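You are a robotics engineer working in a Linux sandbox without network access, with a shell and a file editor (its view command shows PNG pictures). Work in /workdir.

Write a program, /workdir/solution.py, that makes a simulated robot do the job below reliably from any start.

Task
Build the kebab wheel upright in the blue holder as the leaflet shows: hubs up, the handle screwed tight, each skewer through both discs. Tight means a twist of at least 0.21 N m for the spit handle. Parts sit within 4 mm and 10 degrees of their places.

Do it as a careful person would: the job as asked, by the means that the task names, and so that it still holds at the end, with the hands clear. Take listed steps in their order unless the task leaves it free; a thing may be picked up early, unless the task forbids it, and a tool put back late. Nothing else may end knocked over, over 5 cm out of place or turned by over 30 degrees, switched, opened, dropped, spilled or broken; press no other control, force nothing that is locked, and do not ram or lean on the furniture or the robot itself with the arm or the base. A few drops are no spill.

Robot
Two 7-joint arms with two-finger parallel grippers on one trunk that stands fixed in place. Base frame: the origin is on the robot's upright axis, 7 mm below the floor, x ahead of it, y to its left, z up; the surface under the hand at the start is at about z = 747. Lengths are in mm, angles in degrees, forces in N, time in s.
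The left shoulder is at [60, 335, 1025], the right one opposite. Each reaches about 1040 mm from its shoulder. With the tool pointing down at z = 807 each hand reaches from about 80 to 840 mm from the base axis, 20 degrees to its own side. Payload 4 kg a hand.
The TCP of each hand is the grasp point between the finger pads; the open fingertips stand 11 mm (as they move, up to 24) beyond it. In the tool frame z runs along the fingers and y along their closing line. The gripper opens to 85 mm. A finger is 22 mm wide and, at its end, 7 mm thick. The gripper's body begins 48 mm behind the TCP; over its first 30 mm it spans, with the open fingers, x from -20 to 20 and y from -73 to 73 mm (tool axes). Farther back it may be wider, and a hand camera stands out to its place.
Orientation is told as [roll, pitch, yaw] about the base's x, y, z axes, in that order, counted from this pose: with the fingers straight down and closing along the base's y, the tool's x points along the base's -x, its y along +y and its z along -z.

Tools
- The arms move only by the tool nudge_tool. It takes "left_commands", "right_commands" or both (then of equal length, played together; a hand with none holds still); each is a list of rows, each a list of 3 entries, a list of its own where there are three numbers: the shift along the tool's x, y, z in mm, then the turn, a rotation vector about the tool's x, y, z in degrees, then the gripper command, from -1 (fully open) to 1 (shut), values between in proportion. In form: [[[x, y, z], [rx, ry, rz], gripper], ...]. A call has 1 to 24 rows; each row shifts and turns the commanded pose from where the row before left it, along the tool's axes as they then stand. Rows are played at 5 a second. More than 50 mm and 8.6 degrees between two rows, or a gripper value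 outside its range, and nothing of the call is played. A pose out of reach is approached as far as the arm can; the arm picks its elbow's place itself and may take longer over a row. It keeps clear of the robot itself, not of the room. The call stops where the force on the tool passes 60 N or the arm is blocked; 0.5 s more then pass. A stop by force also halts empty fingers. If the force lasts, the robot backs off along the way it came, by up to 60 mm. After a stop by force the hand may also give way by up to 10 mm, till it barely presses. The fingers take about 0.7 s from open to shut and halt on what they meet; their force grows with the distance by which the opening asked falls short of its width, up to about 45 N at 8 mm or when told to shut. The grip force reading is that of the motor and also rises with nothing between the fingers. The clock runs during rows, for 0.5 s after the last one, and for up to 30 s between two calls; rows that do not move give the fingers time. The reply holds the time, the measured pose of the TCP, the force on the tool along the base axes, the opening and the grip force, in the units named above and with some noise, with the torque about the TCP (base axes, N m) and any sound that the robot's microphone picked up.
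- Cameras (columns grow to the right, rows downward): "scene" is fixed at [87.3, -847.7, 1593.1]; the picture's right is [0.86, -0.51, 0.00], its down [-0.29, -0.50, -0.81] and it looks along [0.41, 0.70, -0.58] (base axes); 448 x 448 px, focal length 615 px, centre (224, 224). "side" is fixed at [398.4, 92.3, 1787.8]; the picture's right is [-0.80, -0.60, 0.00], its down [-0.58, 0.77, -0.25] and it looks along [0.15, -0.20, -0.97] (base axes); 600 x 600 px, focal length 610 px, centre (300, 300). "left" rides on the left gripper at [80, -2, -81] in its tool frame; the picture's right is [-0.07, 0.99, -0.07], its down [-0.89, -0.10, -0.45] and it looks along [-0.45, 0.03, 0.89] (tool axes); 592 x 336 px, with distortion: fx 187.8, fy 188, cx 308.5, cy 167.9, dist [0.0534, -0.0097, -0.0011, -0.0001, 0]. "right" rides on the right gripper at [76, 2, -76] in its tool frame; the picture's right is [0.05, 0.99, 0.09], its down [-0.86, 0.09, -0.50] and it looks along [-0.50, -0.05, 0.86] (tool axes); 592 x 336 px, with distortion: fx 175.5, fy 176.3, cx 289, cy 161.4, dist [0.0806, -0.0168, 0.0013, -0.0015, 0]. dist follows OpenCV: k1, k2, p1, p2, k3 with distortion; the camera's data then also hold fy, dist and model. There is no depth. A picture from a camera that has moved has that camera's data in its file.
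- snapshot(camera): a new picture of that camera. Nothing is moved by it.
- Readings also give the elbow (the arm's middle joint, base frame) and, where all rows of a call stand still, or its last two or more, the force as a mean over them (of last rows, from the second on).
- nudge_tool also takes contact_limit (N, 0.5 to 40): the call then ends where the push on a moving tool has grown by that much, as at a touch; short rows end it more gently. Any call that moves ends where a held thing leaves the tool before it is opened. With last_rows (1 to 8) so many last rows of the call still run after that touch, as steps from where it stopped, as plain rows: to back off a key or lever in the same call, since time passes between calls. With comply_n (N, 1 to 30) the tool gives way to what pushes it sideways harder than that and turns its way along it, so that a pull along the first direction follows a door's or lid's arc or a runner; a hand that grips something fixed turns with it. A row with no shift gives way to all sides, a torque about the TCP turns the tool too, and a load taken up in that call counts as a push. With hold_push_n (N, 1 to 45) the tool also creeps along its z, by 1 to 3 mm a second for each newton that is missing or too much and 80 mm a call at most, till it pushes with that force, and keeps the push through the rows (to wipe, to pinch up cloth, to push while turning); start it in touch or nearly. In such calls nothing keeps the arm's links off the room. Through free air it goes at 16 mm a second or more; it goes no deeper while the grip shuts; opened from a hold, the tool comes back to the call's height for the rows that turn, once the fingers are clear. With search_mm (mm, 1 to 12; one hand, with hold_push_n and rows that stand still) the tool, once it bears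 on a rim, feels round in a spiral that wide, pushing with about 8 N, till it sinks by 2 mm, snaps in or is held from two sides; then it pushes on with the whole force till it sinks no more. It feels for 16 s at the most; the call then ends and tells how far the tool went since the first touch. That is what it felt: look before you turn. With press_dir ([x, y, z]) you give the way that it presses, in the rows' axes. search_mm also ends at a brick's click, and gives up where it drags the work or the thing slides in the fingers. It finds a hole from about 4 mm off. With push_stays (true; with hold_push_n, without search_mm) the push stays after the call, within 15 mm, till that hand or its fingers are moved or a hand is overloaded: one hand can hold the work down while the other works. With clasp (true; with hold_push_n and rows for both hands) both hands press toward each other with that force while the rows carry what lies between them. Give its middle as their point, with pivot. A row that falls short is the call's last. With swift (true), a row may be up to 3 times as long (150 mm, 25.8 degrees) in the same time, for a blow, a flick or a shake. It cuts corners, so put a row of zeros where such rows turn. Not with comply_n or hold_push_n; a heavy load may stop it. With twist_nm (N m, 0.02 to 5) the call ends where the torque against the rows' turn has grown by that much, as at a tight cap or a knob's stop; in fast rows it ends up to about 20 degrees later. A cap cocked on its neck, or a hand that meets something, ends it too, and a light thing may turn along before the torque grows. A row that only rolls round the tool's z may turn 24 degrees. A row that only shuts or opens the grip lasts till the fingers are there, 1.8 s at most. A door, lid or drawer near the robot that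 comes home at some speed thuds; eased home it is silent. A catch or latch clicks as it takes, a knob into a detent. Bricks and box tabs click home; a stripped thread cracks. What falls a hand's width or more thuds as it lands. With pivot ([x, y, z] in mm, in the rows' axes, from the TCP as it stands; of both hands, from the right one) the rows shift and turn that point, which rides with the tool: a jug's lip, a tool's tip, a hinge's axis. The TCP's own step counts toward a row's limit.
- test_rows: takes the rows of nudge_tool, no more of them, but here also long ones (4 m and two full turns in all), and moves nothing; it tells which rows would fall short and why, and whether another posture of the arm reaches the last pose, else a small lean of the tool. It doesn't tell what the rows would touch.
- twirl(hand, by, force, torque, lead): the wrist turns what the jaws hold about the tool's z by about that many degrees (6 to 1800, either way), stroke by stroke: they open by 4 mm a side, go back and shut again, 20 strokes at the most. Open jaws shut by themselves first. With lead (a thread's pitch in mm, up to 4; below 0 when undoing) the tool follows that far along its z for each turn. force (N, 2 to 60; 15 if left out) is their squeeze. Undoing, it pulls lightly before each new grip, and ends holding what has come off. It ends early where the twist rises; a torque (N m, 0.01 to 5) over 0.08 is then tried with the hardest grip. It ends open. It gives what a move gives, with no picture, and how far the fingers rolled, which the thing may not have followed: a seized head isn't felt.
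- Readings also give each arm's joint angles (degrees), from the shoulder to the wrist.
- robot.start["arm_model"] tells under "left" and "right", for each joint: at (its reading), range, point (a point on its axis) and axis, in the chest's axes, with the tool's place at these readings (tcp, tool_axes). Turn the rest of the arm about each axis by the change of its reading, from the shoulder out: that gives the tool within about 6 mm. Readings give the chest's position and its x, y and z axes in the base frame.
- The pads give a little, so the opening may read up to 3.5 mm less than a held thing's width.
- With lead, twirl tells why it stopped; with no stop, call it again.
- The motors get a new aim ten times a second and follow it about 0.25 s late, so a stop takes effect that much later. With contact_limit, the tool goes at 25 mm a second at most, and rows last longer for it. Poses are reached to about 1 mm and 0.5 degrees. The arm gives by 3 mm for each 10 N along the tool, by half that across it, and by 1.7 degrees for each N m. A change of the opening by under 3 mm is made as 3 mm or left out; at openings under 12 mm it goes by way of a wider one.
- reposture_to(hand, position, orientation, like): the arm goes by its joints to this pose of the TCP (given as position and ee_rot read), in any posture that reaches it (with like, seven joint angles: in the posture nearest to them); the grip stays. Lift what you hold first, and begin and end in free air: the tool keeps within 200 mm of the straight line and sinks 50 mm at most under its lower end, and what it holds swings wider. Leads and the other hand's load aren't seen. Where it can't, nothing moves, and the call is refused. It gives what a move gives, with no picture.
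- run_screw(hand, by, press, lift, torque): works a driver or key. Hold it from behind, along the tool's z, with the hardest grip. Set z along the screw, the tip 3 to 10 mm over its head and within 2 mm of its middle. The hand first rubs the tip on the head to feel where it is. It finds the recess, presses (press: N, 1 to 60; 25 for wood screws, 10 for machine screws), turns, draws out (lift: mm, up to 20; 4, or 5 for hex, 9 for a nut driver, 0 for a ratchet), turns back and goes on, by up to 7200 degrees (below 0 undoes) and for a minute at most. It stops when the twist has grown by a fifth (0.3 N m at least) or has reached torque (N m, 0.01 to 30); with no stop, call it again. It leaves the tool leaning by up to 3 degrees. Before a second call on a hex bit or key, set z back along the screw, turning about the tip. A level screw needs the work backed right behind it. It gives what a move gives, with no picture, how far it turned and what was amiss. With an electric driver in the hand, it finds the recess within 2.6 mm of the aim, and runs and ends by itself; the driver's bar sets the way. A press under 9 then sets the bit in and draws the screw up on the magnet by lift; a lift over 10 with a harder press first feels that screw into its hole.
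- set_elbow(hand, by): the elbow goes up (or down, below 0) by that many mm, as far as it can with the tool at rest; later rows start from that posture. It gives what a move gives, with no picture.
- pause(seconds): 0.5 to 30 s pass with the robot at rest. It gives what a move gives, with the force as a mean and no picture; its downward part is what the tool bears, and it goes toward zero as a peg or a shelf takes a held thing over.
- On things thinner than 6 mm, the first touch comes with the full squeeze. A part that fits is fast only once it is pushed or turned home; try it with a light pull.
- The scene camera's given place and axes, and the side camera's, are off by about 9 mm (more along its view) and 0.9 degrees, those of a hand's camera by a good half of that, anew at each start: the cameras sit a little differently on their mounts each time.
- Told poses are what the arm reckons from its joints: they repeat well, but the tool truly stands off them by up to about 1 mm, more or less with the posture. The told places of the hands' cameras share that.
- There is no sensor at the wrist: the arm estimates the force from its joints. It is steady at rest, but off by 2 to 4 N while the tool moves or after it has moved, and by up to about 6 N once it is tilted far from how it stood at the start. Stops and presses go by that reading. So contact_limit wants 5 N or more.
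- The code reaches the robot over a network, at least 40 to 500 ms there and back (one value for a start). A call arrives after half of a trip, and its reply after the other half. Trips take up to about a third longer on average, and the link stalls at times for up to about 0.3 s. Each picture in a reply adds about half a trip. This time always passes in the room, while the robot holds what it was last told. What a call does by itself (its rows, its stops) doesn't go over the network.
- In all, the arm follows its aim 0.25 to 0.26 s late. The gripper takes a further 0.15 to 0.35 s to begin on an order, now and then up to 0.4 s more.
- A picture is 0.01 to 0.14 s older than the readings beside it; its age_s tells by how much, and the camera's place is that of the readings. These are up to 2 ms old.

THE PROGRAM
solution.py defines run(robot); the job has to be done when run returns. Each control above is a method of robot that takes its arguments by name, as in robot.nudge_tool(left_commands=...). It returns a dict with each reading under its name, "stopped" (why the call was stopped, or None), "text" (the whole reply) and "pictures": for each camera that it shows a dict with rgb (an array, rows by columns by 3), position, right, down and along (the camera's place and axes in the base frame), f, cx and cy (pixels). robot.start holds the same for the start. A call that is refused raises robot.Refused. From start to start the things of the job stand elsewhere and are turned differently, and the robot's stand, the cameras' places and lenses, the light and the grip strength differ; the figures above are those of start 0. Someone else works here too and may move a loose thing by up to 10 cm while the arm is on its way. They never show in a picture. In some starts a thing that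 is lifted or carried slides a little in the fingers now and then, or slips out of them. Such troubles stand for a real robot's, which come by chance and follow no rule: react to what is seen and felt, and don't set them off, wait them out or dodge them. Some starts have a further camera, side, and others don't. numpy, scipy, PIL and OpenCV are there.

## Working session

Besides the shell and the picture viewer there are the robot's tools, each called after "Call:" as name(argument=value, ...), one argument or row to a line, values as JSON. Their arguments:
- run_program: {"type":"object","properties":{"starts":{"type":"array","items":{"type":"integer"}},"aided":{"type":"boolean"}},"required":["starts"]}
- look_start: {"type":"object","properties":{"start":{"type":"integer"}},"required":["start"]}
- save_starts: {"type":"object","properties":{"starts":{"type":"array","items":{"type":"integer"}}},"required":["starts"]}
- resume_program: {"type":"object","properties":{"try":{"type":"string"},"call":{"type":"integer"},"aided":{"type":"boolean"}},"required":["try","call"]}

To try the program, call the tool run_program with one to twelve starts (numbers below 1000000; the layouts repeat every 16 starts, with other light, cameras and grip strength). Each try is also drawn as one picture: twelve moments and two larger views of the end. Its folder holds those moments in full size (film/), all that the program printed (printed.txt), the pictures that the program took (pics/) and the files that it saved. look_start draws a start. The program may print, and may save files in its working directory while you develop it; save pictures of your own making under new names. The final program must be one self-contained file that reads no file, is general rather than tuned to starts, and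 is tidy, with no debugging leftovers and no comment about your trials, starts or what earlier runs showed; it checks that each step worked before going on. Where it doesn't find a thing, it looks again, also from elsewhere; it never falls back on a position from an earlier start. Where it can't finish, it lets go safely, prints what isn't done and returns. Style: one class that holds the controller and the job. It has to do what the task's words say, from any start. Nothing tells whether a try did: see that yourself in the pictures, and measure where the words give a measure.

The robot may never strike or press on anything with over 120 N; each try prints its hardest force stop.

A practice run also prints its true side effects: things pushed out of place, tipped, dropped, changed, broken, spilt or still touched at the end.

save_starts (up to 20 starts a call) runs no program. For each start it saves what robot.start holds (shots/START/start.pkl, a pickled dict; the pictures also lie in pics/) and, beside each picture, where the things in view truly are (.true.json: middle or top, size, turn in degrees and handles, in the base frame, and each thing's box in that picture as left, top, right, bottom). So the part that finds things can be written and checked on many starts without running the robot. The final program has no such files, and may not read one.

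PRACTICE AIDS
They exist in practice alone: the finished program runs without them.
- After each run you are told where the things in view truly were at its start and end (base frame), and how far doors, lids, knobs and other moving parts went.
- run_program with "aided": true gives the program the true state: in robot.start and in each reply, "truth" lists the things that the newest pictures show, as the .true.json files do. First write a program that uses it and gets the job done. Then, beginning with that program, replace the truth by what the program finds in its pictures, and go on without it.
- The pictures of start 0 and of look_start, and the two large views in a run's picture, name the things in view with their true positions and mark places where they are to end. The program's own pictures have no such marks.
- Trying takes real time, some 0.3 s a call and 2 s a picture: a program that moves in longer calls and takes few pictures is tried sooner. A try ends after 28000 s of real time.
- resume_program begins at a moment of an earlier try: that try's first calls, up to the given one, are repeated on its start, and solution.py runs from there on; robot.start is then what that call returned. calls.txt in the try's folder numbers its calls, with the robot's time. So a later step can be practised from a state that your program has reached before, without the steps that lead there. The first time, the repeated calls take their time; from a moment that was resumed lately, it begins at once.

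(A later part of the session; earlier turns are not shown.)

View /workdir/view/a.png

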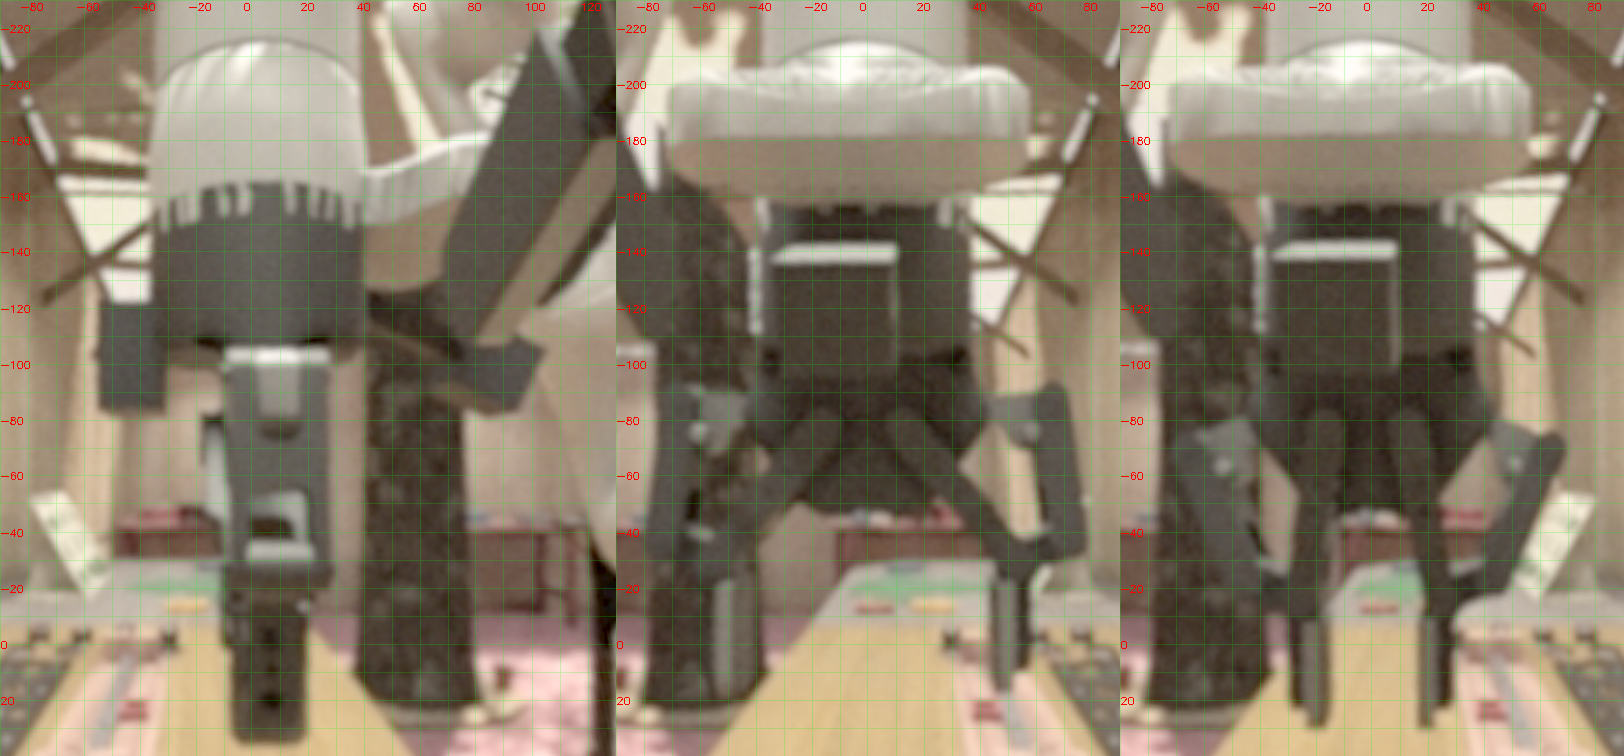

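View /workdir/view/b.png

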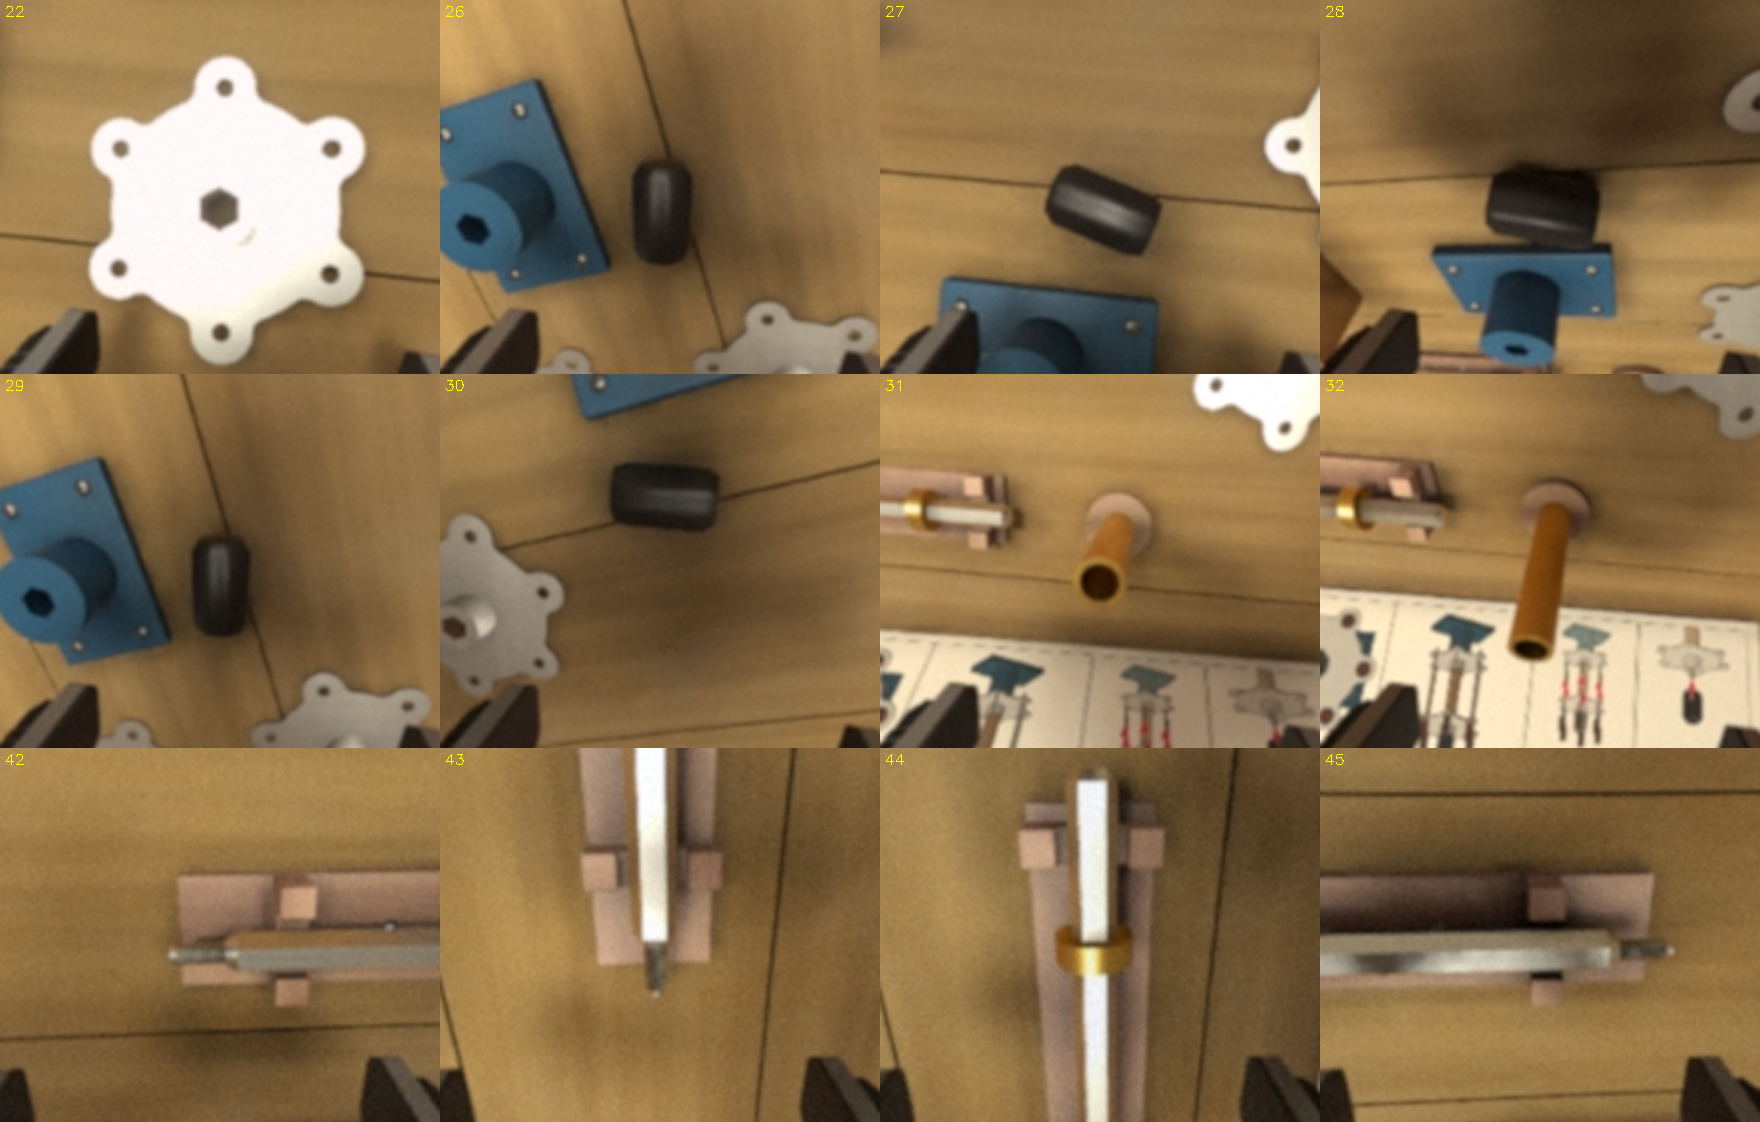

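```bash
cd /workdir; mkdir -p src; cat > src/a_geom.py <<'E'
"""Builds the kebab wheel in the blue holder with two arms and their hand cameras.

Things are found and measured by fitting their known outlines to the edges in
the pictures. Lengths are in mm, angles in degrees, poses are 4 x 4 matrices.
"""
import itertools
from functools import lru_cache
from types import SimpleNamespace as Record

import cv2
import numpy as np
from numpy.linalg import inv, norm
from scipy.spatial import ConvexHull
from scipy.spatial.transform import Rotation

X, Y, Z = np.eye(3)


# ---------------------------------------------------------------- geometry

def unit(v):
    return v / np.maximum(norm(v, axis=-1, keepdims=True), 1e-9)


def heading(v):
    return np.degrees(np.arctan2(v[1], v[0]))


def toward(azimuth, elevation=0.0):
    a, e = np.radians([azimuth, elevation])
    return np.array([np.cos(a) * np.cos(e), np.sin(a) * np.cos(e), np.sin(e)])


def wrap(angle, period=360.0):
    return (angle + period / 2) % period - period / 2


def angle_between(a, b):
    return np.degrees(np.arccos(np.clip(unit(a) @ unit(b), -1, 1)))


def shift(v):
    pose = np.eye(4)
    pose[:3, 3] = v
    return pose


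def turn(rotvec, about=(0, 0, 0)):
    pose = np.eye(4)
    pose[:3, :3] = cv2.Rodrigues(np.radians(np.asarray(rotvec, float)))[0]
    pose[:3, 3] = about - pose[:3, :3] @ about
    return pose


def turn_of(pose):
    return Rotation.from_matrix(pose[..., :3, :3]).as_rotvec(degrees=True)


def frame(origin, z, x):
    """The pose at origin with the given z axis and its x axis as near to x as can be."""
    pose = shift(origin)
    z = unit(np.asarray(z, float))
    y = unit(np.cross(z, x))
    pose[:3, :3] = np.column_stack([np.cross(y, z), y, z])
    return pose


def moved(pose, points):
    return np.asarray(points) @ pose[:3, :3].T + pose[:3, 3]


def leaning(azimuth, tilt, roll=0.0):
    """A tool whose wrist leans toward azimuth; without roll its camera is on that side."""
    return turn(Z * azimuth) @ turn(Y * tilt) @ turn(Z * roll) @ turn(X * 180)


def ring(radius, z, sides=32, at=(0, 0), phase=0.0):
    a = np.radians(phase + np.arange(sides) * 360 / sides)
    return np.column_stack([at[0] + radius * np.cos(a), at[1] + radius * np.sin(a), np.full(sides, z)])


def lathe(*profile, **how):
    """The corners of a convex body of rotation or prism, from (radius, z) pairs."""
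    return np.vstack([ring(radius, z, **how) for radius, z in profile])


def grid(*axes):
    return np.stack(np.meshgrid(*axes, indexing="ij"), -1).reshape(-1, len(axes)).astype(float)


def solid(corners):
    centre = (corners.min(0) + corners.max(0)) / 2
    return Record(planes=np.unique(ConvexHull(corners).equations.round(5), axis=0), corners=corners,
                  centre=centre, radius=norm(corners - centre, axis=1).max())


def outside(body, points):
    """How far points lie outside a convex solid, at least."""
    return (points @ body.planes[:, :3].T + body.planes[:, 3]).max(-1)


def shape(bodies, holes=(), step=1.5):
    """Convex solids and points along their edges; holes are (rim corners, face normal)."""
    def along(a, b, first, second, sharp, index):
        count = max(1, round(norm(b - a) / step))
        return [[*(a + (b - a) * (i + 0.5) / count), *unit(b - a), *first, *second, sharp, index]
                for i in range(count)]

    solids, rows = [solid(corners) for corners in bodies], []
    for index, corners in enumerate(bodies):
        hull = ConvexHull(corners)
        for face, k in itertools.product(range(hull.nsimplex), range(3)):
            first, second = hull.equations[[face, hull.neighbors[face, k]], :3]
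            if face < hull.neighbors[face, k] and first @ second < 0.9999:
                ends = corners[np.delete(hull.simplices[face], k)]
                rows += along(*ends, first, second, first @ second < 0.6, index)
    rows = np.array(rows)
    aside = 0.3 * unit(rows[:, 6:9] - rows[:, 9:12])
    free = [(rows[:, 13] == index) | (outside(body, rows[:, :3] + sign * aside) > 0)
            for index, body in enumerate(solids) for sign in (1, -1)]
    rows = rows[np.all(free, 0)].tolist()
    for corners, normal in holes:
        for a, b in zip(corners, np.roll(corners, 1, 0)):
            rows += along(a, b, normal, normal, True, -1)
    rows = np.array(rows)
    return Record(solids=solids, points=rows[:, :3], tangents=rows[:, 3:6], first=rows[:, 6:9],
                  second=rows[:, 9:12], sharp=rows[:, 12] > 0, body=rows[:, 13].astype(int))
E
cat > dev/vis1.py <<'E'
import pickle,sys
exec(open('/workdir/src/a_geom.py').read())
np.set_printoptions(suppress=True,linewidth=170,precision=2)
from scipy.optimize import least_squares
from scipy.spatial import cKDTree
def campose(pic):
    T=shift(pic['position']);u,_,vt=np.linalg.svd(np.column_stack([pic['right'],pic['down'],pic['along']]));T[:3,:3]=u@vt;return T
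def toolpose(r,h):
    T=shift(r[h+'_position']);T[:3,:3]=Rotation.from_euler('xyz',r[h+'_ee_rot'],degrees=True).as_matrix()@np.diag([-1.,1,-1]);return T
def mkview(pic):
    return Record(img=cv2.GaussianBlur(pic['rgb'].astype(np.float32),(0,0),0.6),rgb=pic['rgb'],told=campose(pic),pose=campose(pic),K=np.array([pic['f'],pic.get('fy',pic['f']),pic['cx'],pic['cy']]),dist=pic.get('dist',np.zeros(5)))
def project(v,P):
    q=(P-v.pose[:3,3])@v.pose[:3,:3];z=np.maximum(q[...,2],1)
    x,y=q[...,0]/z,q[...,1]/z;k1,k2,p1,p2,k3=v.dist;r=np.minimum(x*x+y*y,4);g=1+r*(k1+r*(k2+r*k3))
    return np.stack([v.K[2]+v.K[0]*(x*g+2*p1*x*y+p2*(r+2*x*x)),v.K[3]+v.K[1]*(y*g+p1*(r+2*y*y)+2*p2*x*y)],-1)
def hidden(eye,P,things):
    out=np.zeros(len(P),bool)
    for solids,pose in things:
        b=inv(pose);p=moved(b,P);d=moved(b,eye)-p
        for s in solids:
            num=-(p@s.planes[:,:3].T+s.planes[:,3]+0.05);den=d@s.planes[:,:3].T
            t=num/np.where(abs(den)<1e-9,1e-9,den)
            out|=np.maximum(np.where(den<=-1e-9,t,0).max(1),0)<np.where(den>-1e-9,t,1).min(1)
    return out
FING=[solid(grid([-13,13],[s*39,s*60],[-30,15])) for s in (1,-1)]+[solid(grid([-22,22],[-78,78],[-85,-18]))]
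def outline(v,sh,pose,occ):
    e=moved(inv(pose),v.pose[:3,3])-sh.points;a=(e*sh.first).sum(1)>0;b=(e*sh.second).sum(1)>0
    i=np.flatnonzero((a!=b)|(sh.sharp&a));P=moved(pose,sh.points[i]);px=project(v,P)
    ok=~hidden(v.pose[:3,3],P,[(sh.solids,pose)]+occ)&(px>6).all(1)&(px<np.array(v.img.shape[1::-1])-7).all(1)
    i,P,px=i[ok],P[ok],px[ok];t=unit(project(v,P+0.1*sh.tangents[i]@pose[:3,:3].T)-px)
    return i,P,px,t@[[0,1],[-1,0]]
def match(v,px,n,reach):
    s=np.arange(-reach-1,reach+1.01,0.5);t=n@[[0,1],[-1,0]]
    prof=sum(cv2.remap(v.img,(px[:,None]+s[None,:,None]*n[:,None]+k*t[:,None]).astype(np.float32),None,cv2.INTER_CUBIC) for k in(-1,0,1))/3
    g=norm(prof[:,2:]-prof[:,:-2],axis=2);s=s[2:-2];c=g[:,1:-1];pk=(c>=g[:,2:])&(c>g[:,:-2])
    k=(pk*np.minimum(c,25)*np.exp(-0.5*(s/(0.6*reach))**2)).argmax(1);r=np.arange(len(px))
    a,b,c=g[r,k],g[r,k+1],g[r,k+2]
    return s[k]+0.25*(a-c)/np.minimum(a-2*b+c,-1e-6)*pk[r,k],pk[r,k]*np.clip((b-3)/12,0,1)
def draw(v,items,sc=3,size=(150,130),gam=0.8):
    pts=np.vstack([outline(v,sh,pose,getattr(v,'occ',[]))[2] for sh,pose in items]);c=(pts.min(0)+pts.max(0))/2 if len(pts) else np.array([296,168]);o=c-np.array(size)/2
    im=cv2.warpAffine(v.rgb[...,::-1],np.array([[sc,0,-o[0]*sc],[0,sc,-o[1]*sc]]),(int(size[0]*sc),int(size[1]*sc)),flags=cv2.INTER_CUBIC)
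    im=(255*(im/255.)**gam).astype(np.uint8)
    for p in (pts-o)*sc: cv2.circle(im,(round(p[0]),round(p[1])),0 if sc<3 else 1,(0,0,255),-1)
    return im
def sheet(ims,cols,f='view/a.png'):
    ims=list(ims)
    while len(ims)%cols: ims.append(ims[0]*0)
    cv2.imwrite(f,np.vstack([np.hstack(ims[k:k+cols]) for k in range(0,len(ims),cols)]))
def icp(build,x,sig,reaches=(8,5,3,2,2),eps=None,verbose=True):
    """build(x) -> list of (view, shape, pose); finite-difference Gauss-Newton on edge distances."""
    x=np.array(x,float);x0=x.copy();sig=np.array(sig,float)
    for reach in reaches:
        obs=[]
        for v,sh,pose in build(x):
            i,P,px,n=outline(v,sh,pose,getattr(v,'occ',[]))
            if len(i)<3: obs.append(None);continue
            d,w=match(v,px,n,reach);obs.append((np.hstack([sh.points[i],3*(sh.first[i]+sh.second[i])]),px+d[:,None]*n,n,w,sh,i))
        def res(x):
            out=[]
            for (v,sh,pose),o in zip(build(x),obs):
                if o is None: continue
                if sh is o[4]: i=o[5]
                else:
                    if not hasattr(sh,'tree'): sh.tree=cKDTree(np.hstack([sh.points,3*(sh.first+sh.second)]))
                    i=sh.tree.query(o[0])[1]
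                out.append(((project(v,moved(pose,sh.points[i]))-o[1])*o[2]).sum(1))
            return np.concatenate(out)
        r=res(x);w=np.concatenate([o[3] for o in obs if o is not None])
        J=np.column_stack([(res(x+0.01*e)-r)/0.01 if s>1e-6 else r*0 for e,s in zip(np.eye(len(x)),sig)]);dx=x*0
        for it in range(6):
            W=w/(1+((r+J@dx)/(reach/4))**2)/1.0**2
            A=J.T@(J*W[:,None])+np.diag(1/np.maximum(sig,1e-6)**2);dx=np.linalg.solve(A,-J.T@(W*r)-(x-x0)/np.maximum(sig,1e-6)**2)
        x=x+dx
        if verbose: print(reach,'med',np.median(abs(r+J@dx)[w>0.5]).round(3),len(r),(w>0.5).mean().round(2))
    return x,np.sqrt(np.diag(inv(A)))
def P6(x): return shift(x[:3])@turn(x[3:6])
def with_(v,**k): return Record(**{**v.__dict__,**k})
E
cat > /tmp/a.py <<'E'
exec(open('dev/vis1.py').read())
log=pickle.load(open('runs/004_start1/log.pkl','rb'));s=pickle.load(open('shots/1/start.pkl','rb'))
M={h:inv(toolpose(s,h))@campose(s['pictures'][h]) for h in('left','right')}
@lru_cache(None)
def holder(a,b,t,r,h,k,sx,sy):
    return shape([grid([-a,a],[-b,b],[0,t]),lathe((r,t),(r,h))],[(ring(k,h,6,phase=30),Z)]+[(ring(2.3,t,8,at=(i*sx,j*sy)),Z) for i in(1,-1) for j in(1,-1)][:0])
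V=[]
for d in log:
    if d['tag']=='holder':
        v=mkview(d['pictures'][d['cam']]);v.h=d['cam'];v.occ=[(FING,v.told@inv(M[v.h]))];V.append(v)
g=[30,45,6,20,48,7.6,20,35]
sheet([draw(v,[(holder(*g),shift([541,110,741]))]) for v in V[::2]],4)
E
python3 /tmp/a.py
```

```text
(no output)
```

View /workdir/view/a.png

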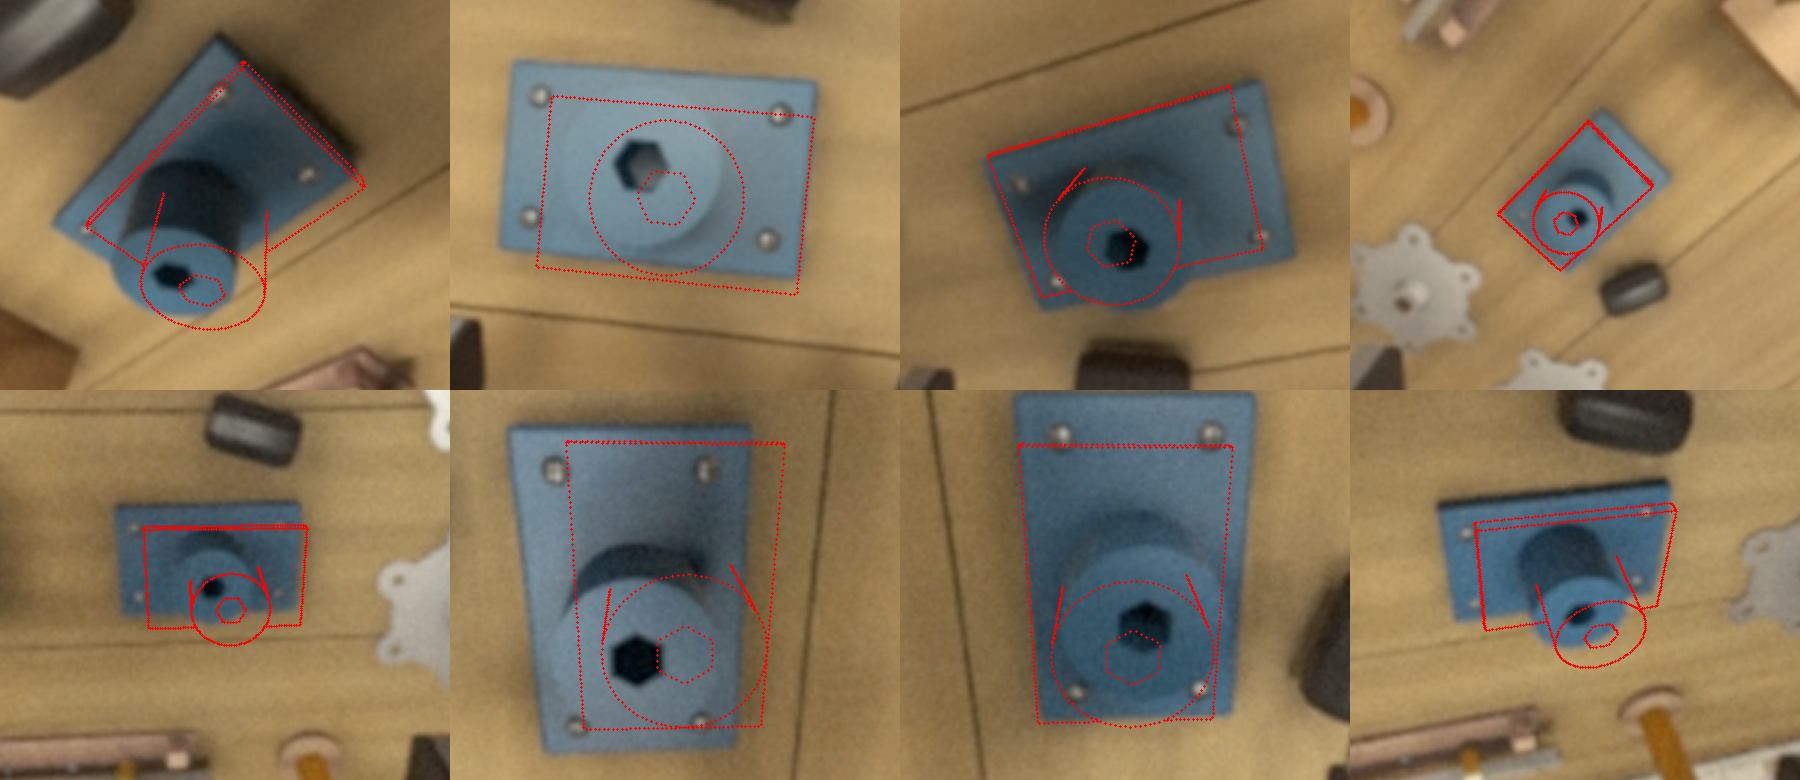

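```bash
cd /workdir; cat > dev/cal1.py <<'E'
exec(open('dev/vis1.py').read())
log=pickle.load(open('runs/004_start1/log.pkl','rb'));s=pickle.load(open('shots/1/start.pkl','rb'))
M={h:inv(toolpose(s,h))@campose(s['pictures'][h]) for h in('left','right')}
for h in M:
    L=[inv(toolpose(d['prev'],h))@campose(d['pictures'][h]) for d in log if d['cam']==h]
    D=np.array([np.r_[l[:3,3],turn_of(l@inv(M[h]))] for l in L]);print(h,M[h][:3,3],D.mean(0),D.std(0))
    M[h]=turn(D.mean(0)[3:])@M[h];M[h][:3,3]=D.mean(0)[:3]
@lru_cache(50)
def holder(a,b,t,r,h,k):
    return shape([grid([-a,a],[-b,b],[0,t]),lathe((r,t),(r,h))],[(ring(k,h,6,phase=30),Z)])
V=[]
for d in log:
    if d['tag']=='holder':
        v=mkview(d['pictures'][d['cam']]);v.h=d['cam'];v.tool=v.told@inv(M[v.h]);v.occ=[(FING,v.tool)];V.append(v)
def mount(x,h):
    k=10 if h=='left' else 16
    return shift(x[k:k+3])@M[h]@turn(x[k+3:k+6])
def build(x):
    sh=holder(*x[4:10]);pose=shift(x[:3])@turn(Z*x[3]);out=[]
    for j,v in enumerate(V):
        k=22+3*(v.h=='right')
        out.append((with_(v,K=v.K+x[[k,k,k+1,k+2]],pose=shift(x[28+3*j:31+3*j])@v.tool@mount(x,v.h)),sh,pose))
    return out
x=np.r_[534,105,741,0,32,50,6,20,48,7.6,np.zeros(18+3*len(V))]
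x,_=icp(build,x,np.r_[[10]*4,[1]*6,([3]*3+[.4]*3)*2,[0]*6,[0]*3*len(V)],(10,8,6,4,3))
x,e=icp(build,x,np.r_[[10]*4,[3]*6,([3]*3+[.4]*3)*2,[0]*6,[.3]*3*len(V)],(3,2,2))
print(x[:10],x[10:16],x[16:22],x[22:28],x[28:].reshape(-1,3).T,e[:28],sep='\n')
pickle.dump({'M':M,'mount':{h:mount(x,h) for h in M},'x':x},open('dev/cal1.pkl','wb'))
sheet([draw(v,[(sh,pose)]) for v,sh,pose in build(x)[::2]],4)
x,e=icp(build,x,np.r_[[10]*4,[3]*6,([3]*3+[.4]*3)*2,[3]*6,[.3]*3*len(V)],(2,2))
print(x[:10],x[10:16],x[16:22],x[22:28],x[28:].reshape(-1,3).T,e[:28],sep='\n')
E
time python3 dev/cal1.py
```

```text
left [ 77.41  -3.66 -76.5 ] [ 77.26  -3.71 -76.29  -0.08  -0.03  -0.02] [0.13 0.11 0.17 0.07 0.07 0.03]
right [ 79.21  -2.86 -80.4 ] [ 79.25  -2.96 -80.33  -0.03  -0.09   0.02] [0.18 0.16 0.13 0.06 0.07 0.03]
10 med 0.572 7223 0.92
8 med 0.463 6933 0.92
6 med 0.427 7022 0.91
4 med 0.391 7022 0.9
3 med 0.368 7021 0.9
3 med 0.3 7016 0.89
2 med 0.285 7614 0.88
2 med 0.285 7616 0.88
[534.07 105.04 749.22   0.73  32.1   50.1    0.04  20.17  36.9    7.08]
[-0.69  2.97  6.46 -1.13 -0.48 -0.48]
[-1.63  4.05  2.62 -0.52  0.07  0.07]
[0. 0. 0. 0. 0. 0.]
[[-0.36 -0.15 -0.46 -0.38 -1.08 -0.03 -0.2  -0.11  0.25  0.06  0.25  0.38  0.33  0.95  0.34  0.21]
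 [ 0.38 -0.14 -0.15  0.22  0.43  0.27  0.09 -0.04  0.02 -0.02 -0.32 -0.44  0.1   0.34 -0.3  -0.45]
 [-0.09 -0.17 -0.06  0.24  0.12  0.33 -0.23 -0.22  0.16 -0.36  0.04 -0.11 -0.03  0.2   0.28 -0.1 ]]
[0.08 0.08 0.44 0.16 0.11 0.16 0.18 0.07 0.22 0.06 0.32 0.28 0.64 0.07 0.07 0.16 0.36 0.31 0.68 0.08 0.08 0.14 0.   0.   0.   0.   0.   0.  ]
2 med 0.255 7617 0.88
2 med 0.26 7621 0.88
[534.04 105.01 749.12   0.66  32.23  50.3    0.06  20.22  37.08   7.07]
[ 0.57  3.33  2.72 -1.65 -0.37 -0.39]
[-2.56  4.35  5.37  0.4   0.18  0.18]
[ 3.06  0.42  1.8  -3.38  0.44 -3.48]
[[-0.45 -0.15 -0.55 -0.44 -1.24 -0.03 -0.41 -0.28  0.26  0.12  0.38  0.4   0.4   1.28  0.46  0.24]
 [ 0.46 -0.22 -0.21  0.18  0.49  0.41  0.21  0.04  0.09 -0.08 -0.46 -0.46  0.13  0.41 -0.35 -0.63]
 [ 0.04 -0.26 -0.29  0.34 -0.01  0.72 -0.29 -0.32  0.16 -0.51 -0.1   0.07 -0.01  0.41  0.18 -0.12]]
[0.09 0.09 0.46 0.16 0.25 0.38 0.19 0.14 0.3  0.08 0.38 0.3  0.84 0.26 0.23 0.16 0.38 0.32 0.79 0.25 0.21 0.14 1.23 0.72 0.8  1.39 0.75 0.89]
real	0m3.232s
user	0m4.500s
sys	0m0.108s
```

View /workdir/view/a.png

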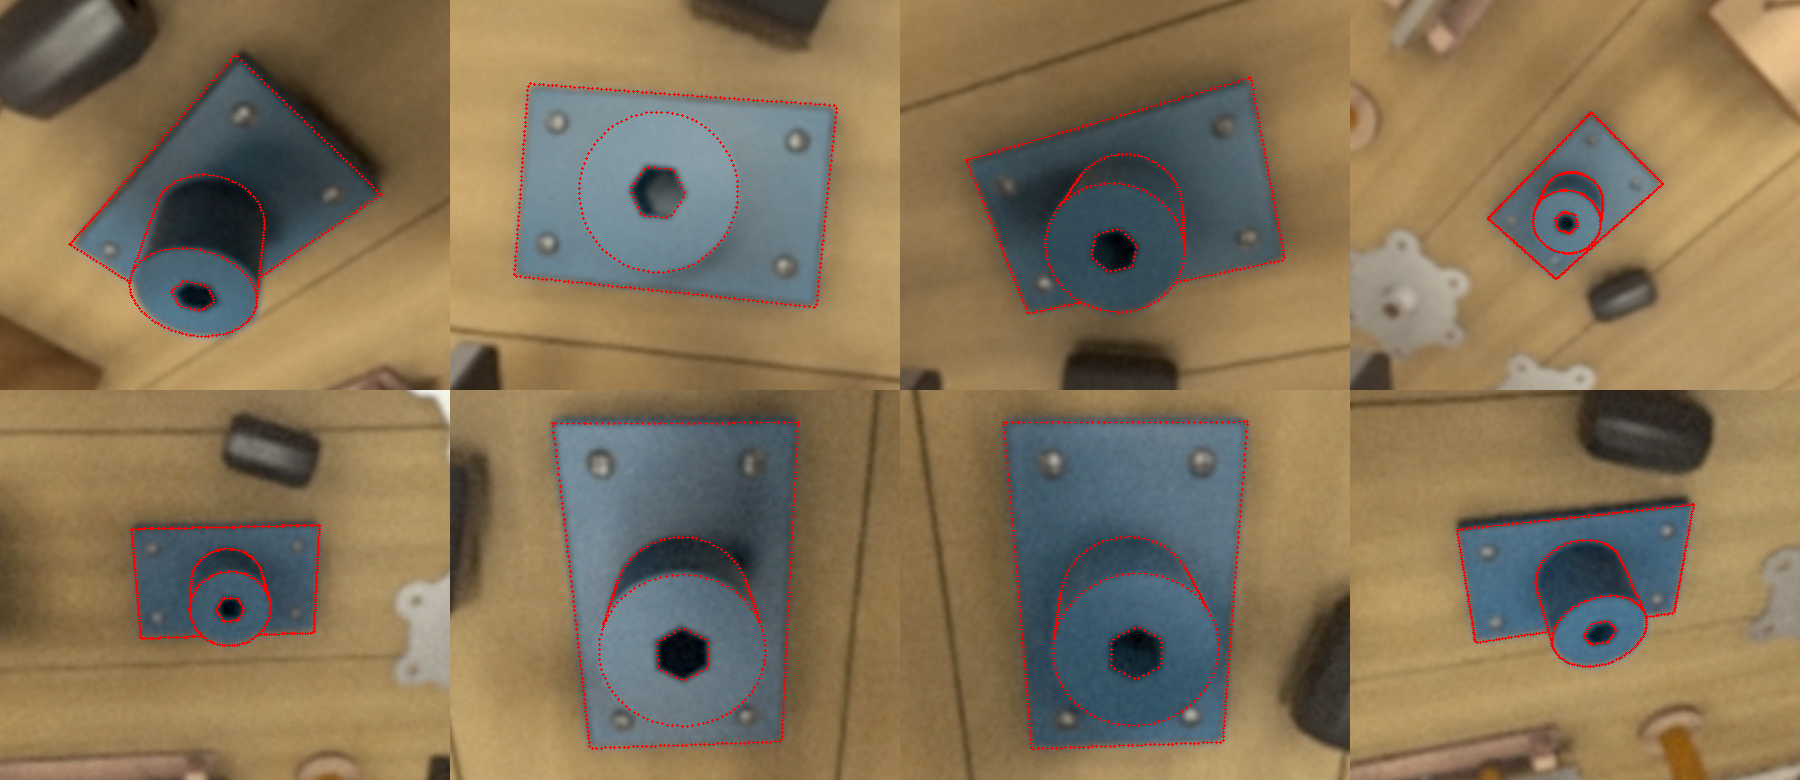

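```bash
cd /workdir; cat > dev/cal2.py <<'E'
exec(open('dev/vis1.py').read())
log=pickle.load(open('runs/004_start1/log.pkl','rb'));c=pickle.load(open('dev/cal1.pkl','rb'));M=c['M']
GAM=float(sys.argv[1])
@lru_cache(50)
def holder(a,b,t,r,h,k):
    return shape([grid([-a,a],[-b,b],[0,t]),lathe((r,t),(r,h))],[(ring(k,h,6,phase=30),Z),(ring(r+.01,t+.01),Z)])
@lru_cache(50)
def disc(R,t,L,l,hr,hub,H,k):
    at=[L*toward(60*i)[:2] for i in range(6)]
    return shape([lathe((R,0),(R,t),sides=60),lathe((hub,t),(hub,H))]+[lathe((l,0),(l,t),at=a,sides=24) for a in at],[(ring(k,H,6),Z),(ring(hub+.01,t+.01),Z)]+[(ring(hr,t,16,at=a),Z) for a in at])
@lru_cache(50)
def block(a,b,h): return shape([grid([-a,a],[-b,b],[0,h])],step=3)
V=[]
for d in log:
    if d['tag'] in('holder','disc','handle'):
        v=mkview(d['pictures'][d['cam']]);v.img=cv2.GaussianBlur((128*(v.rgb/128.)**GAM).astype(np.float32)/GAM,(0,0),0.6);v.h=d['cam'];v.tool=v.told@inv(M[v.h]);v.occ=[(FING,v.tool)];V.append(v)
def mount(x,h):
    k=10 if h=='left' else 16
    return shift(x[k:k+3])@M[h]@turn(x[k+3:k+6])
N=47
def build(x):
    sh=holder(*x[4:10]);pose=shift(x[:3])@turn(Z*x[3]);out=[];ds=disc(*x[28:36])
    items=[(sh,pose),(ds,shift([*x[36:38],x[2]])@turn(Z*x[38])),(ds,shift([*x[39:41],x[2]])@turn(Z*x[41])),(block(*x[42:45]),shift([*x[45:47],x[2]])@turn(Z*x[3]))]
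    for j,v in enumerate(V):
        k=22+3*(v.h=='right');e=x[N+6*j:N+6+6*j]
        w=with_(v,K=v.K+x[[k,k,k+1,k+2]],pose=shift(e[:3])@turn(e[3:],v.tool[:3,3])@v.tool@mount(x,v.h),occ=v.occ+[(sh.solids,pose)])
        out+=[(w,*it) for it in items]
    return out
x=np.r_[534,105,741,0.2,32,50,8,20,45,7.1,c['x'][10:22],np.zeros(6),[44,2,47,10,3,11,19,7.3],424,251,-144,571,256,65,[45,70,50],522,-90,np.zeros(6*len(V))]
x[38]+=0;x[41]+=0
if len(sys.argv)>2:
    x[38]+=30;x[41]+=30
mk=lambda g,i,t,r:np.r_[[10]*4,[0,0,0,0,g,g],([3]*3+[.4]*3)*2,[i]*6,[g]*8,[5]*6,[5]*5,([t]*3+[r]*3)*len(V)]
x,_=icp(build,x,mk(.3,0,0,0),(8,8,6,4,3),verbose=False)
x,e=icp(build,x,mk(.5,0,.3,.03),(3,2))
def show(): print(x[:10],x[10:16],x[16:22],x[22:28],x[28:36],x[36:N],x[N:].reshape(-1,6).std(0),abs(x[N:].reshape(-1,6)).max(0),sep='\n')
show()
B=build(x);sheet([draw(B[i][0],[B[i][1:]],sc=2.5,size=(180,160)) for i in (0,4*8+2,4*9+2,4*10+2,4*11+2,4*17+3,4*19+3,4*24+2)],4)
x,e=icp(build,x,mk(.5,3,.3,.03),(2,2));show();print(e[:28])
pickle.dump({'M':M,'mount':{h:mount(x,h) for h in M},'x':x},open('dev/cal2.pkl','wb'))
E
time python3 dev/cal2.py 1 1
```

```text
3 med 0.317 30402 0.69
2 med 0.296 30352 0.67
[534.72 104.94 741.98   0.3   32.    50.     8.    20.    44.84   7.02]
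[-2.34  3.21  4.92 -0.55 -0.55 -0.15]
[-2.39  4.84  3.82 -0.67 -0.15  0.4 ]
[0. 0. 0. 0. 0. 0.]
[43.33  1.79 43.35 12.4   0.04  6.38 17.86  6.96]
[ 422.92  251.66 -115.    570.4   256.97   95.46   43.12   65.25   49.44  520.66  -90.5 ]
[0.55 0.3  0.23 0.01 0.01 0.01]
[1.2  0.78 0.43 0.02 0.05 0.03]
2 med 0.286 30364 0.67
2 med 0.287 30389 0.67
[534.72 104.91 742.12   0.33  32.    50.     8.    20.    44.83   7.02]
[-2.25  3.01  4.87 -0.45 -0.53 -0.15]
[-2.39  4.9   4.31 -0.46 -0.21  0.38]
[-0.23 -0.16 -0.45 -0.62 -0.26 -0.99]
[43.42  1.64 43.41 12.46  0.02  6.4  17.72  6.97]
[ 422.66  251.88 -114.86  570.5   257.17   95.42   43.19   65.43   49.35  520.69  -90.87]
[0.64 0.37 0.25 0.01 0.02 0.02]
[1.41 1.   0.58 0.04 0.05 0.06]
[0.07 0.07 0.27 0.05 0.   0.   0.   0.   0.05 0.05 0.14 0.15 0.31 0.03 0.02 0.04 0.22 0.22 0.4  0.06 0.03 0.04 0.16 0.11 0.13 0.29 0.2  0.25]
real	0m13.870s
user	0m16.303s
sys	0m0.602s
```

View /workdir/view/a.png

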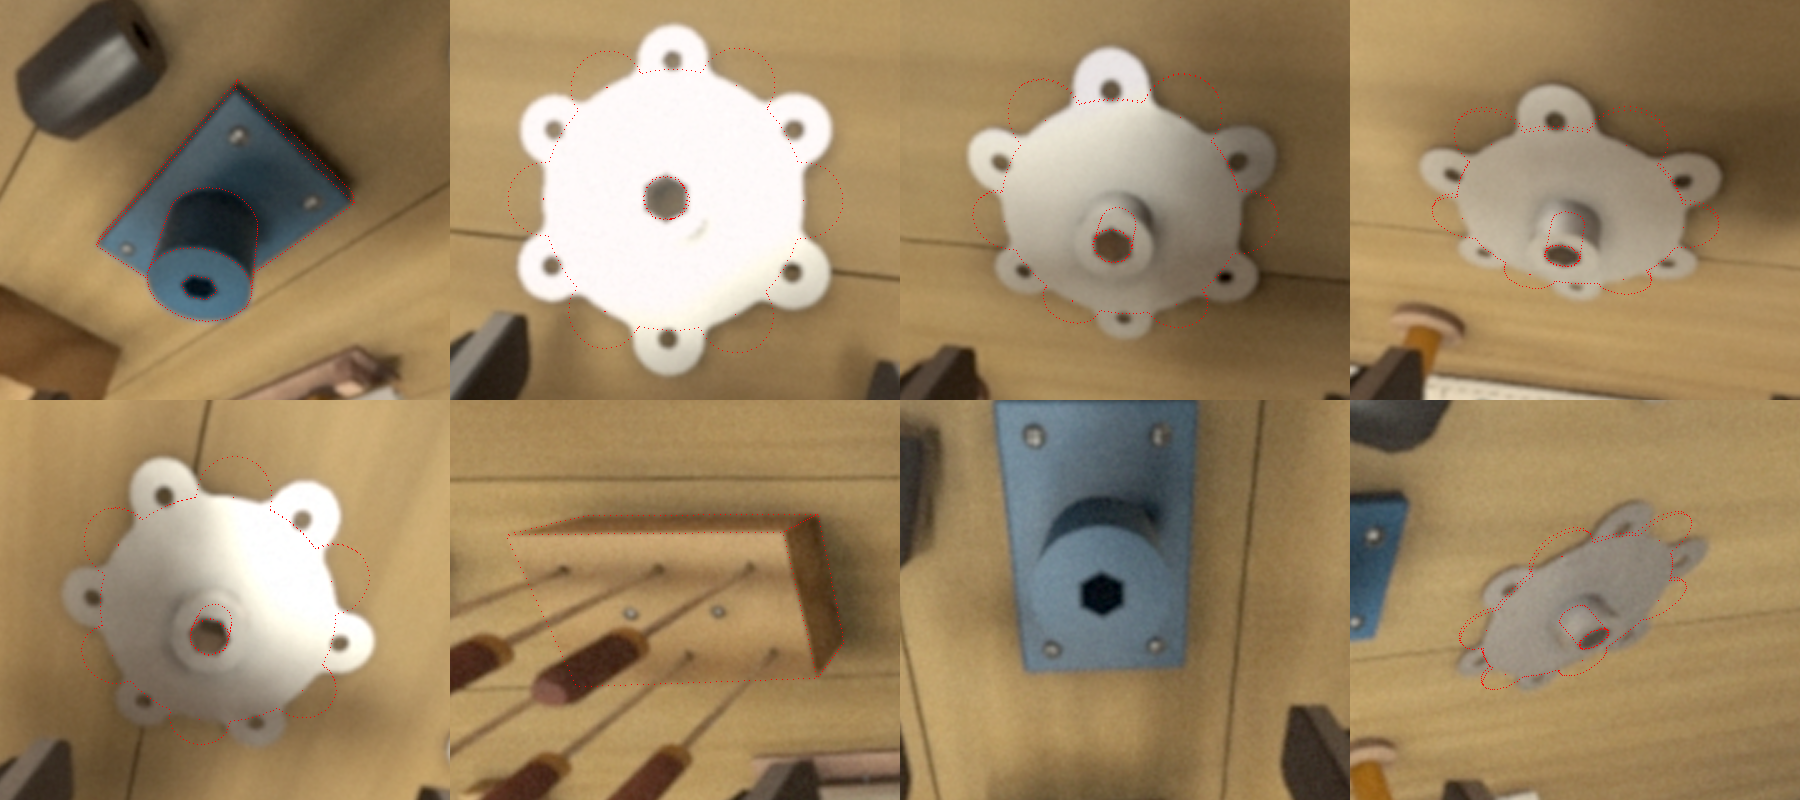

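```bash
cd /workdir; python3 dev/cal2.py 2.2 | grep -v '^\[0.0[0-9] 0.0'; python3 dev/cal2.py 1| grep -v '^\[0.0[0-9] 0.0'
```

```text
3 med 0.228 31900 0.77
2 med 0.217 31894 0.76
[534.58 104.94 743.05   0.33  32.    50.     8.    20.    44.29   7.52]
[-2.44  3.23  5.13 -0.54 -0.58 -0.21]
[-3.1   4.93  4.17 -0.56 -0.15  0.37]
[0. 0. 0. 0. 0. 0.]
[43.1   0.59 46.03 11.44  3.41  6.7  16.64  7.51]
[ 423.02  251.43 -143.59  570.33  256.85   65.06   42.89   65.14   49.23  520.73  -89.5 ]
[0.56 0.3  0.19 0.02 0.02 0.04]
[1.36 0.84 0.39 0.08 0.06 0.09]
2 med 0.204 31910 0.75
2 med 0.203 31903 0.75
[534.61 104.88 743.07   0.39  32.    50.     8.    20.    44.43   7.53]
[-2.29  3.13  4.71 -0.54 -0.58 -0.25]
[-2.93  4.94  4.15 -0.44 -0.14  0.32]
[ 0.3  -0.14 -0.03 -0.01  0.02 -0.63]
[43.19  0.44 46.11 11.48  3.42  6.71 16.53  7.52]
[ 422.78  251.48 -143.54  570.36  257.03   65.1    42.88   65.03   49.43  520.9   -89.47]
[0.62 0.36 0.25 0.03 0.03 0.06]
[1.56 0.98 0.6  0.11 0.07 0.15]
3 med 0.262 31875 0.92
2 med 0.254 31767 0.91
[534.66 104.92 742.8    0.33  32.    50.     8.    20.    44.4    7.01]
[-2.36  3.31  4.59 -0.52 -0.56 -0.21]
[-2.71  4.88  3.51 -0.59 -0.15  0.38]
[0. 0. 0. 0. 0. 0.]
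[43.46  0.77 46.17 11.68  3.14  6.4  16.92  7.21]
[ 422.66  251.85 -143.58  570.49  257.3    65.06   43.09   65.32   49.2   520.75  -90.4 ]
[0.61 0.4  0.25 0.02 0.02 0.03]
[1.38 1.2  0.65 0.07 0.06 0.08]
2 med 0.244 31806 0.91
2 med 0.246 31790 0.91
[534.68 104.84 742.88   0.38  32.    50.     8.    20.    44.52   7.03]
[-2.21  3.23  4.17 -0.49 -0.55 -0.25]
[-2.6   4.89  3.69 -0.43 -0.16  0.33]
[ 0.02 -0.12 -0.16 -0.45 -0.04 -0.85]
[43.61  0.58 46.32 11.73  3.15  6.42 16.76  7.23]
[ 422.28  252.09 -143.54  570.59  257.66   65.1    43.13   65.42   49.3   520.88  -90.78]
[0.69 0.53 0.32 0.03 0.03 0.05]
[1.61 1.5  1.04 0.09 0.08 0.13]
```

View /workdir/view/a.png

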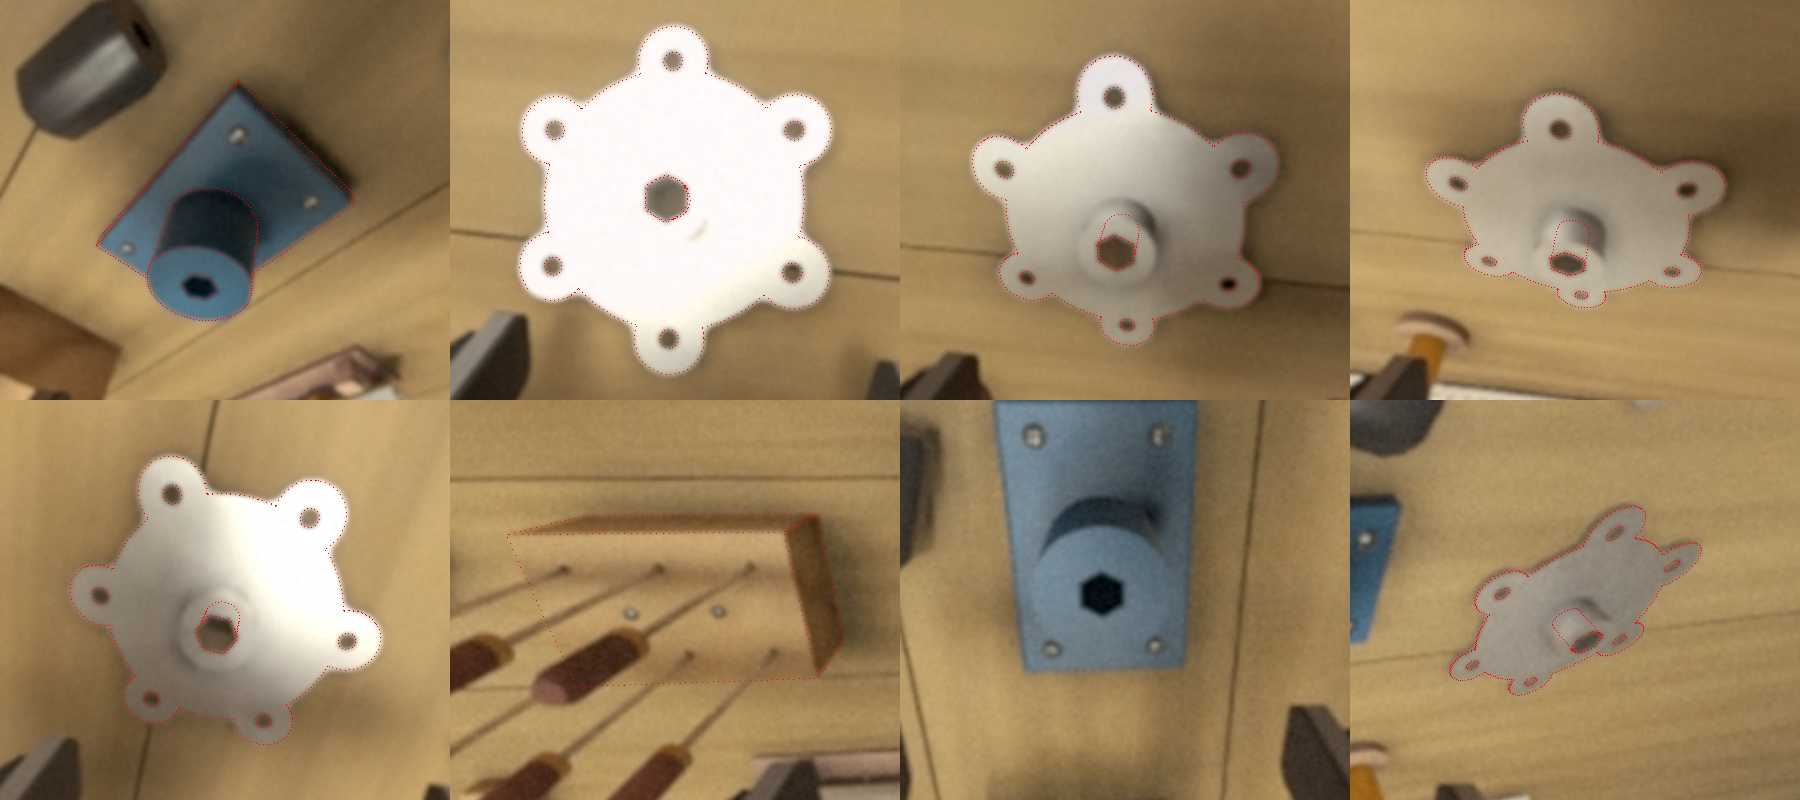

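```bash
cd /workdir; python3 dev/cal2.py 2.2 >/dev/null; cat >> dev/vis1.py <<'E'
def rect(v,o,u,w,ur,vr,sc,g=10,gam=0.8):
    U,V=np.meshgrid(np.arange(ur[0],ur[1],1/sc),np.arange(vr[0],vr[1],1/sc))
    px=project(v,np.array(o)+U[...,None]*np.array(u)+V[...,None]*np.array(w)).astype(np.float32)
    im=cv2.remap(v.rgb,px,None,cv2.INTER_CUBIC)[...,::-1]; im=(255*(im/255.)**gam).astype(np.uint8).copy()
    ov=im.copy()
    for a in range(int(np.ceil(ur[0]/g))*g,ur[1],g):
        x=int((a-ur[0])*sc);cv2.line(ov,(x,0),(x,9999),(0,255,0),1)
    for a in range(int(np.ceil(vr[0]/g))*g,vr[1],g):
        x=int((a-vr[0])*sc);cv2.line(ov,(0,x),(9999,x),(0,255,0),1)
    im=cv2.addWeighted(im,0.8,ov,0.2,0)
    for a in range(int(np.ceil(ur[0]/g/2))*g*2,ur[1],g*2): cv2.putText(im,str(a),(int((a-ur[0])*sc)-8,10),0,0.35,(0,0,255),1)
    for a in range(int(np.ceil(vr[0]/g/2))*g*2,vr[1],g*2): cv2.putText(im,str(a),(0,int((a-vr[0])*sc)+4),0,0.35,(0,0,255),1)
    return im
def lin(v): v.img=cv2.GaussianBlur((128*(v.rgb/128.)**2.2).astype(np.float32)/2.2*2,(0,0),0.6);return v
E
cat > /tmp/a.py <<'E'
exec(open('dev/vis1.py').read())
log=pickle.load(open('runs/004_start1/log.pkl','rb'));c=pickle.load(open('dev/cal2.pkl','rb'));M=c['M']
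def V(i):
    d=log[i];v=mkview(d['pictures'][d['cam']]);v.tool=v.told@inv(M[d['cam']]);v.pose=v.tool@c['mount'][d['cam']];return v
ims=[]
def side(i,o,ax,ur,vr,sc):
    v=V(i);w=unit(np.cross(ax,v.pose[:3,3]-o));return rect(v,o,ax,w,ur,vr,sc)
ims=[side(i,np.array([676,0,765.5]),-Y,(-120,120),(-22,22),7) for i in (33,42,45)]
ims+=[rect(V(44),[676,0,765.5],-Y,X,(-120,120),(-30,30),7)]
ims+=[side(i,np.array([497,-44,832.]),Z,(-120,120),(-12,12),7) for i in (51,41)]
ims+=[side(32,np.array([680,171,799.]),Z,(-120,120),(-25,25),7)]
cv2.imwrite('view/a.png',np.vstack(ims))
E
python3 /tmp/a.py
```

```text
(no output)
```

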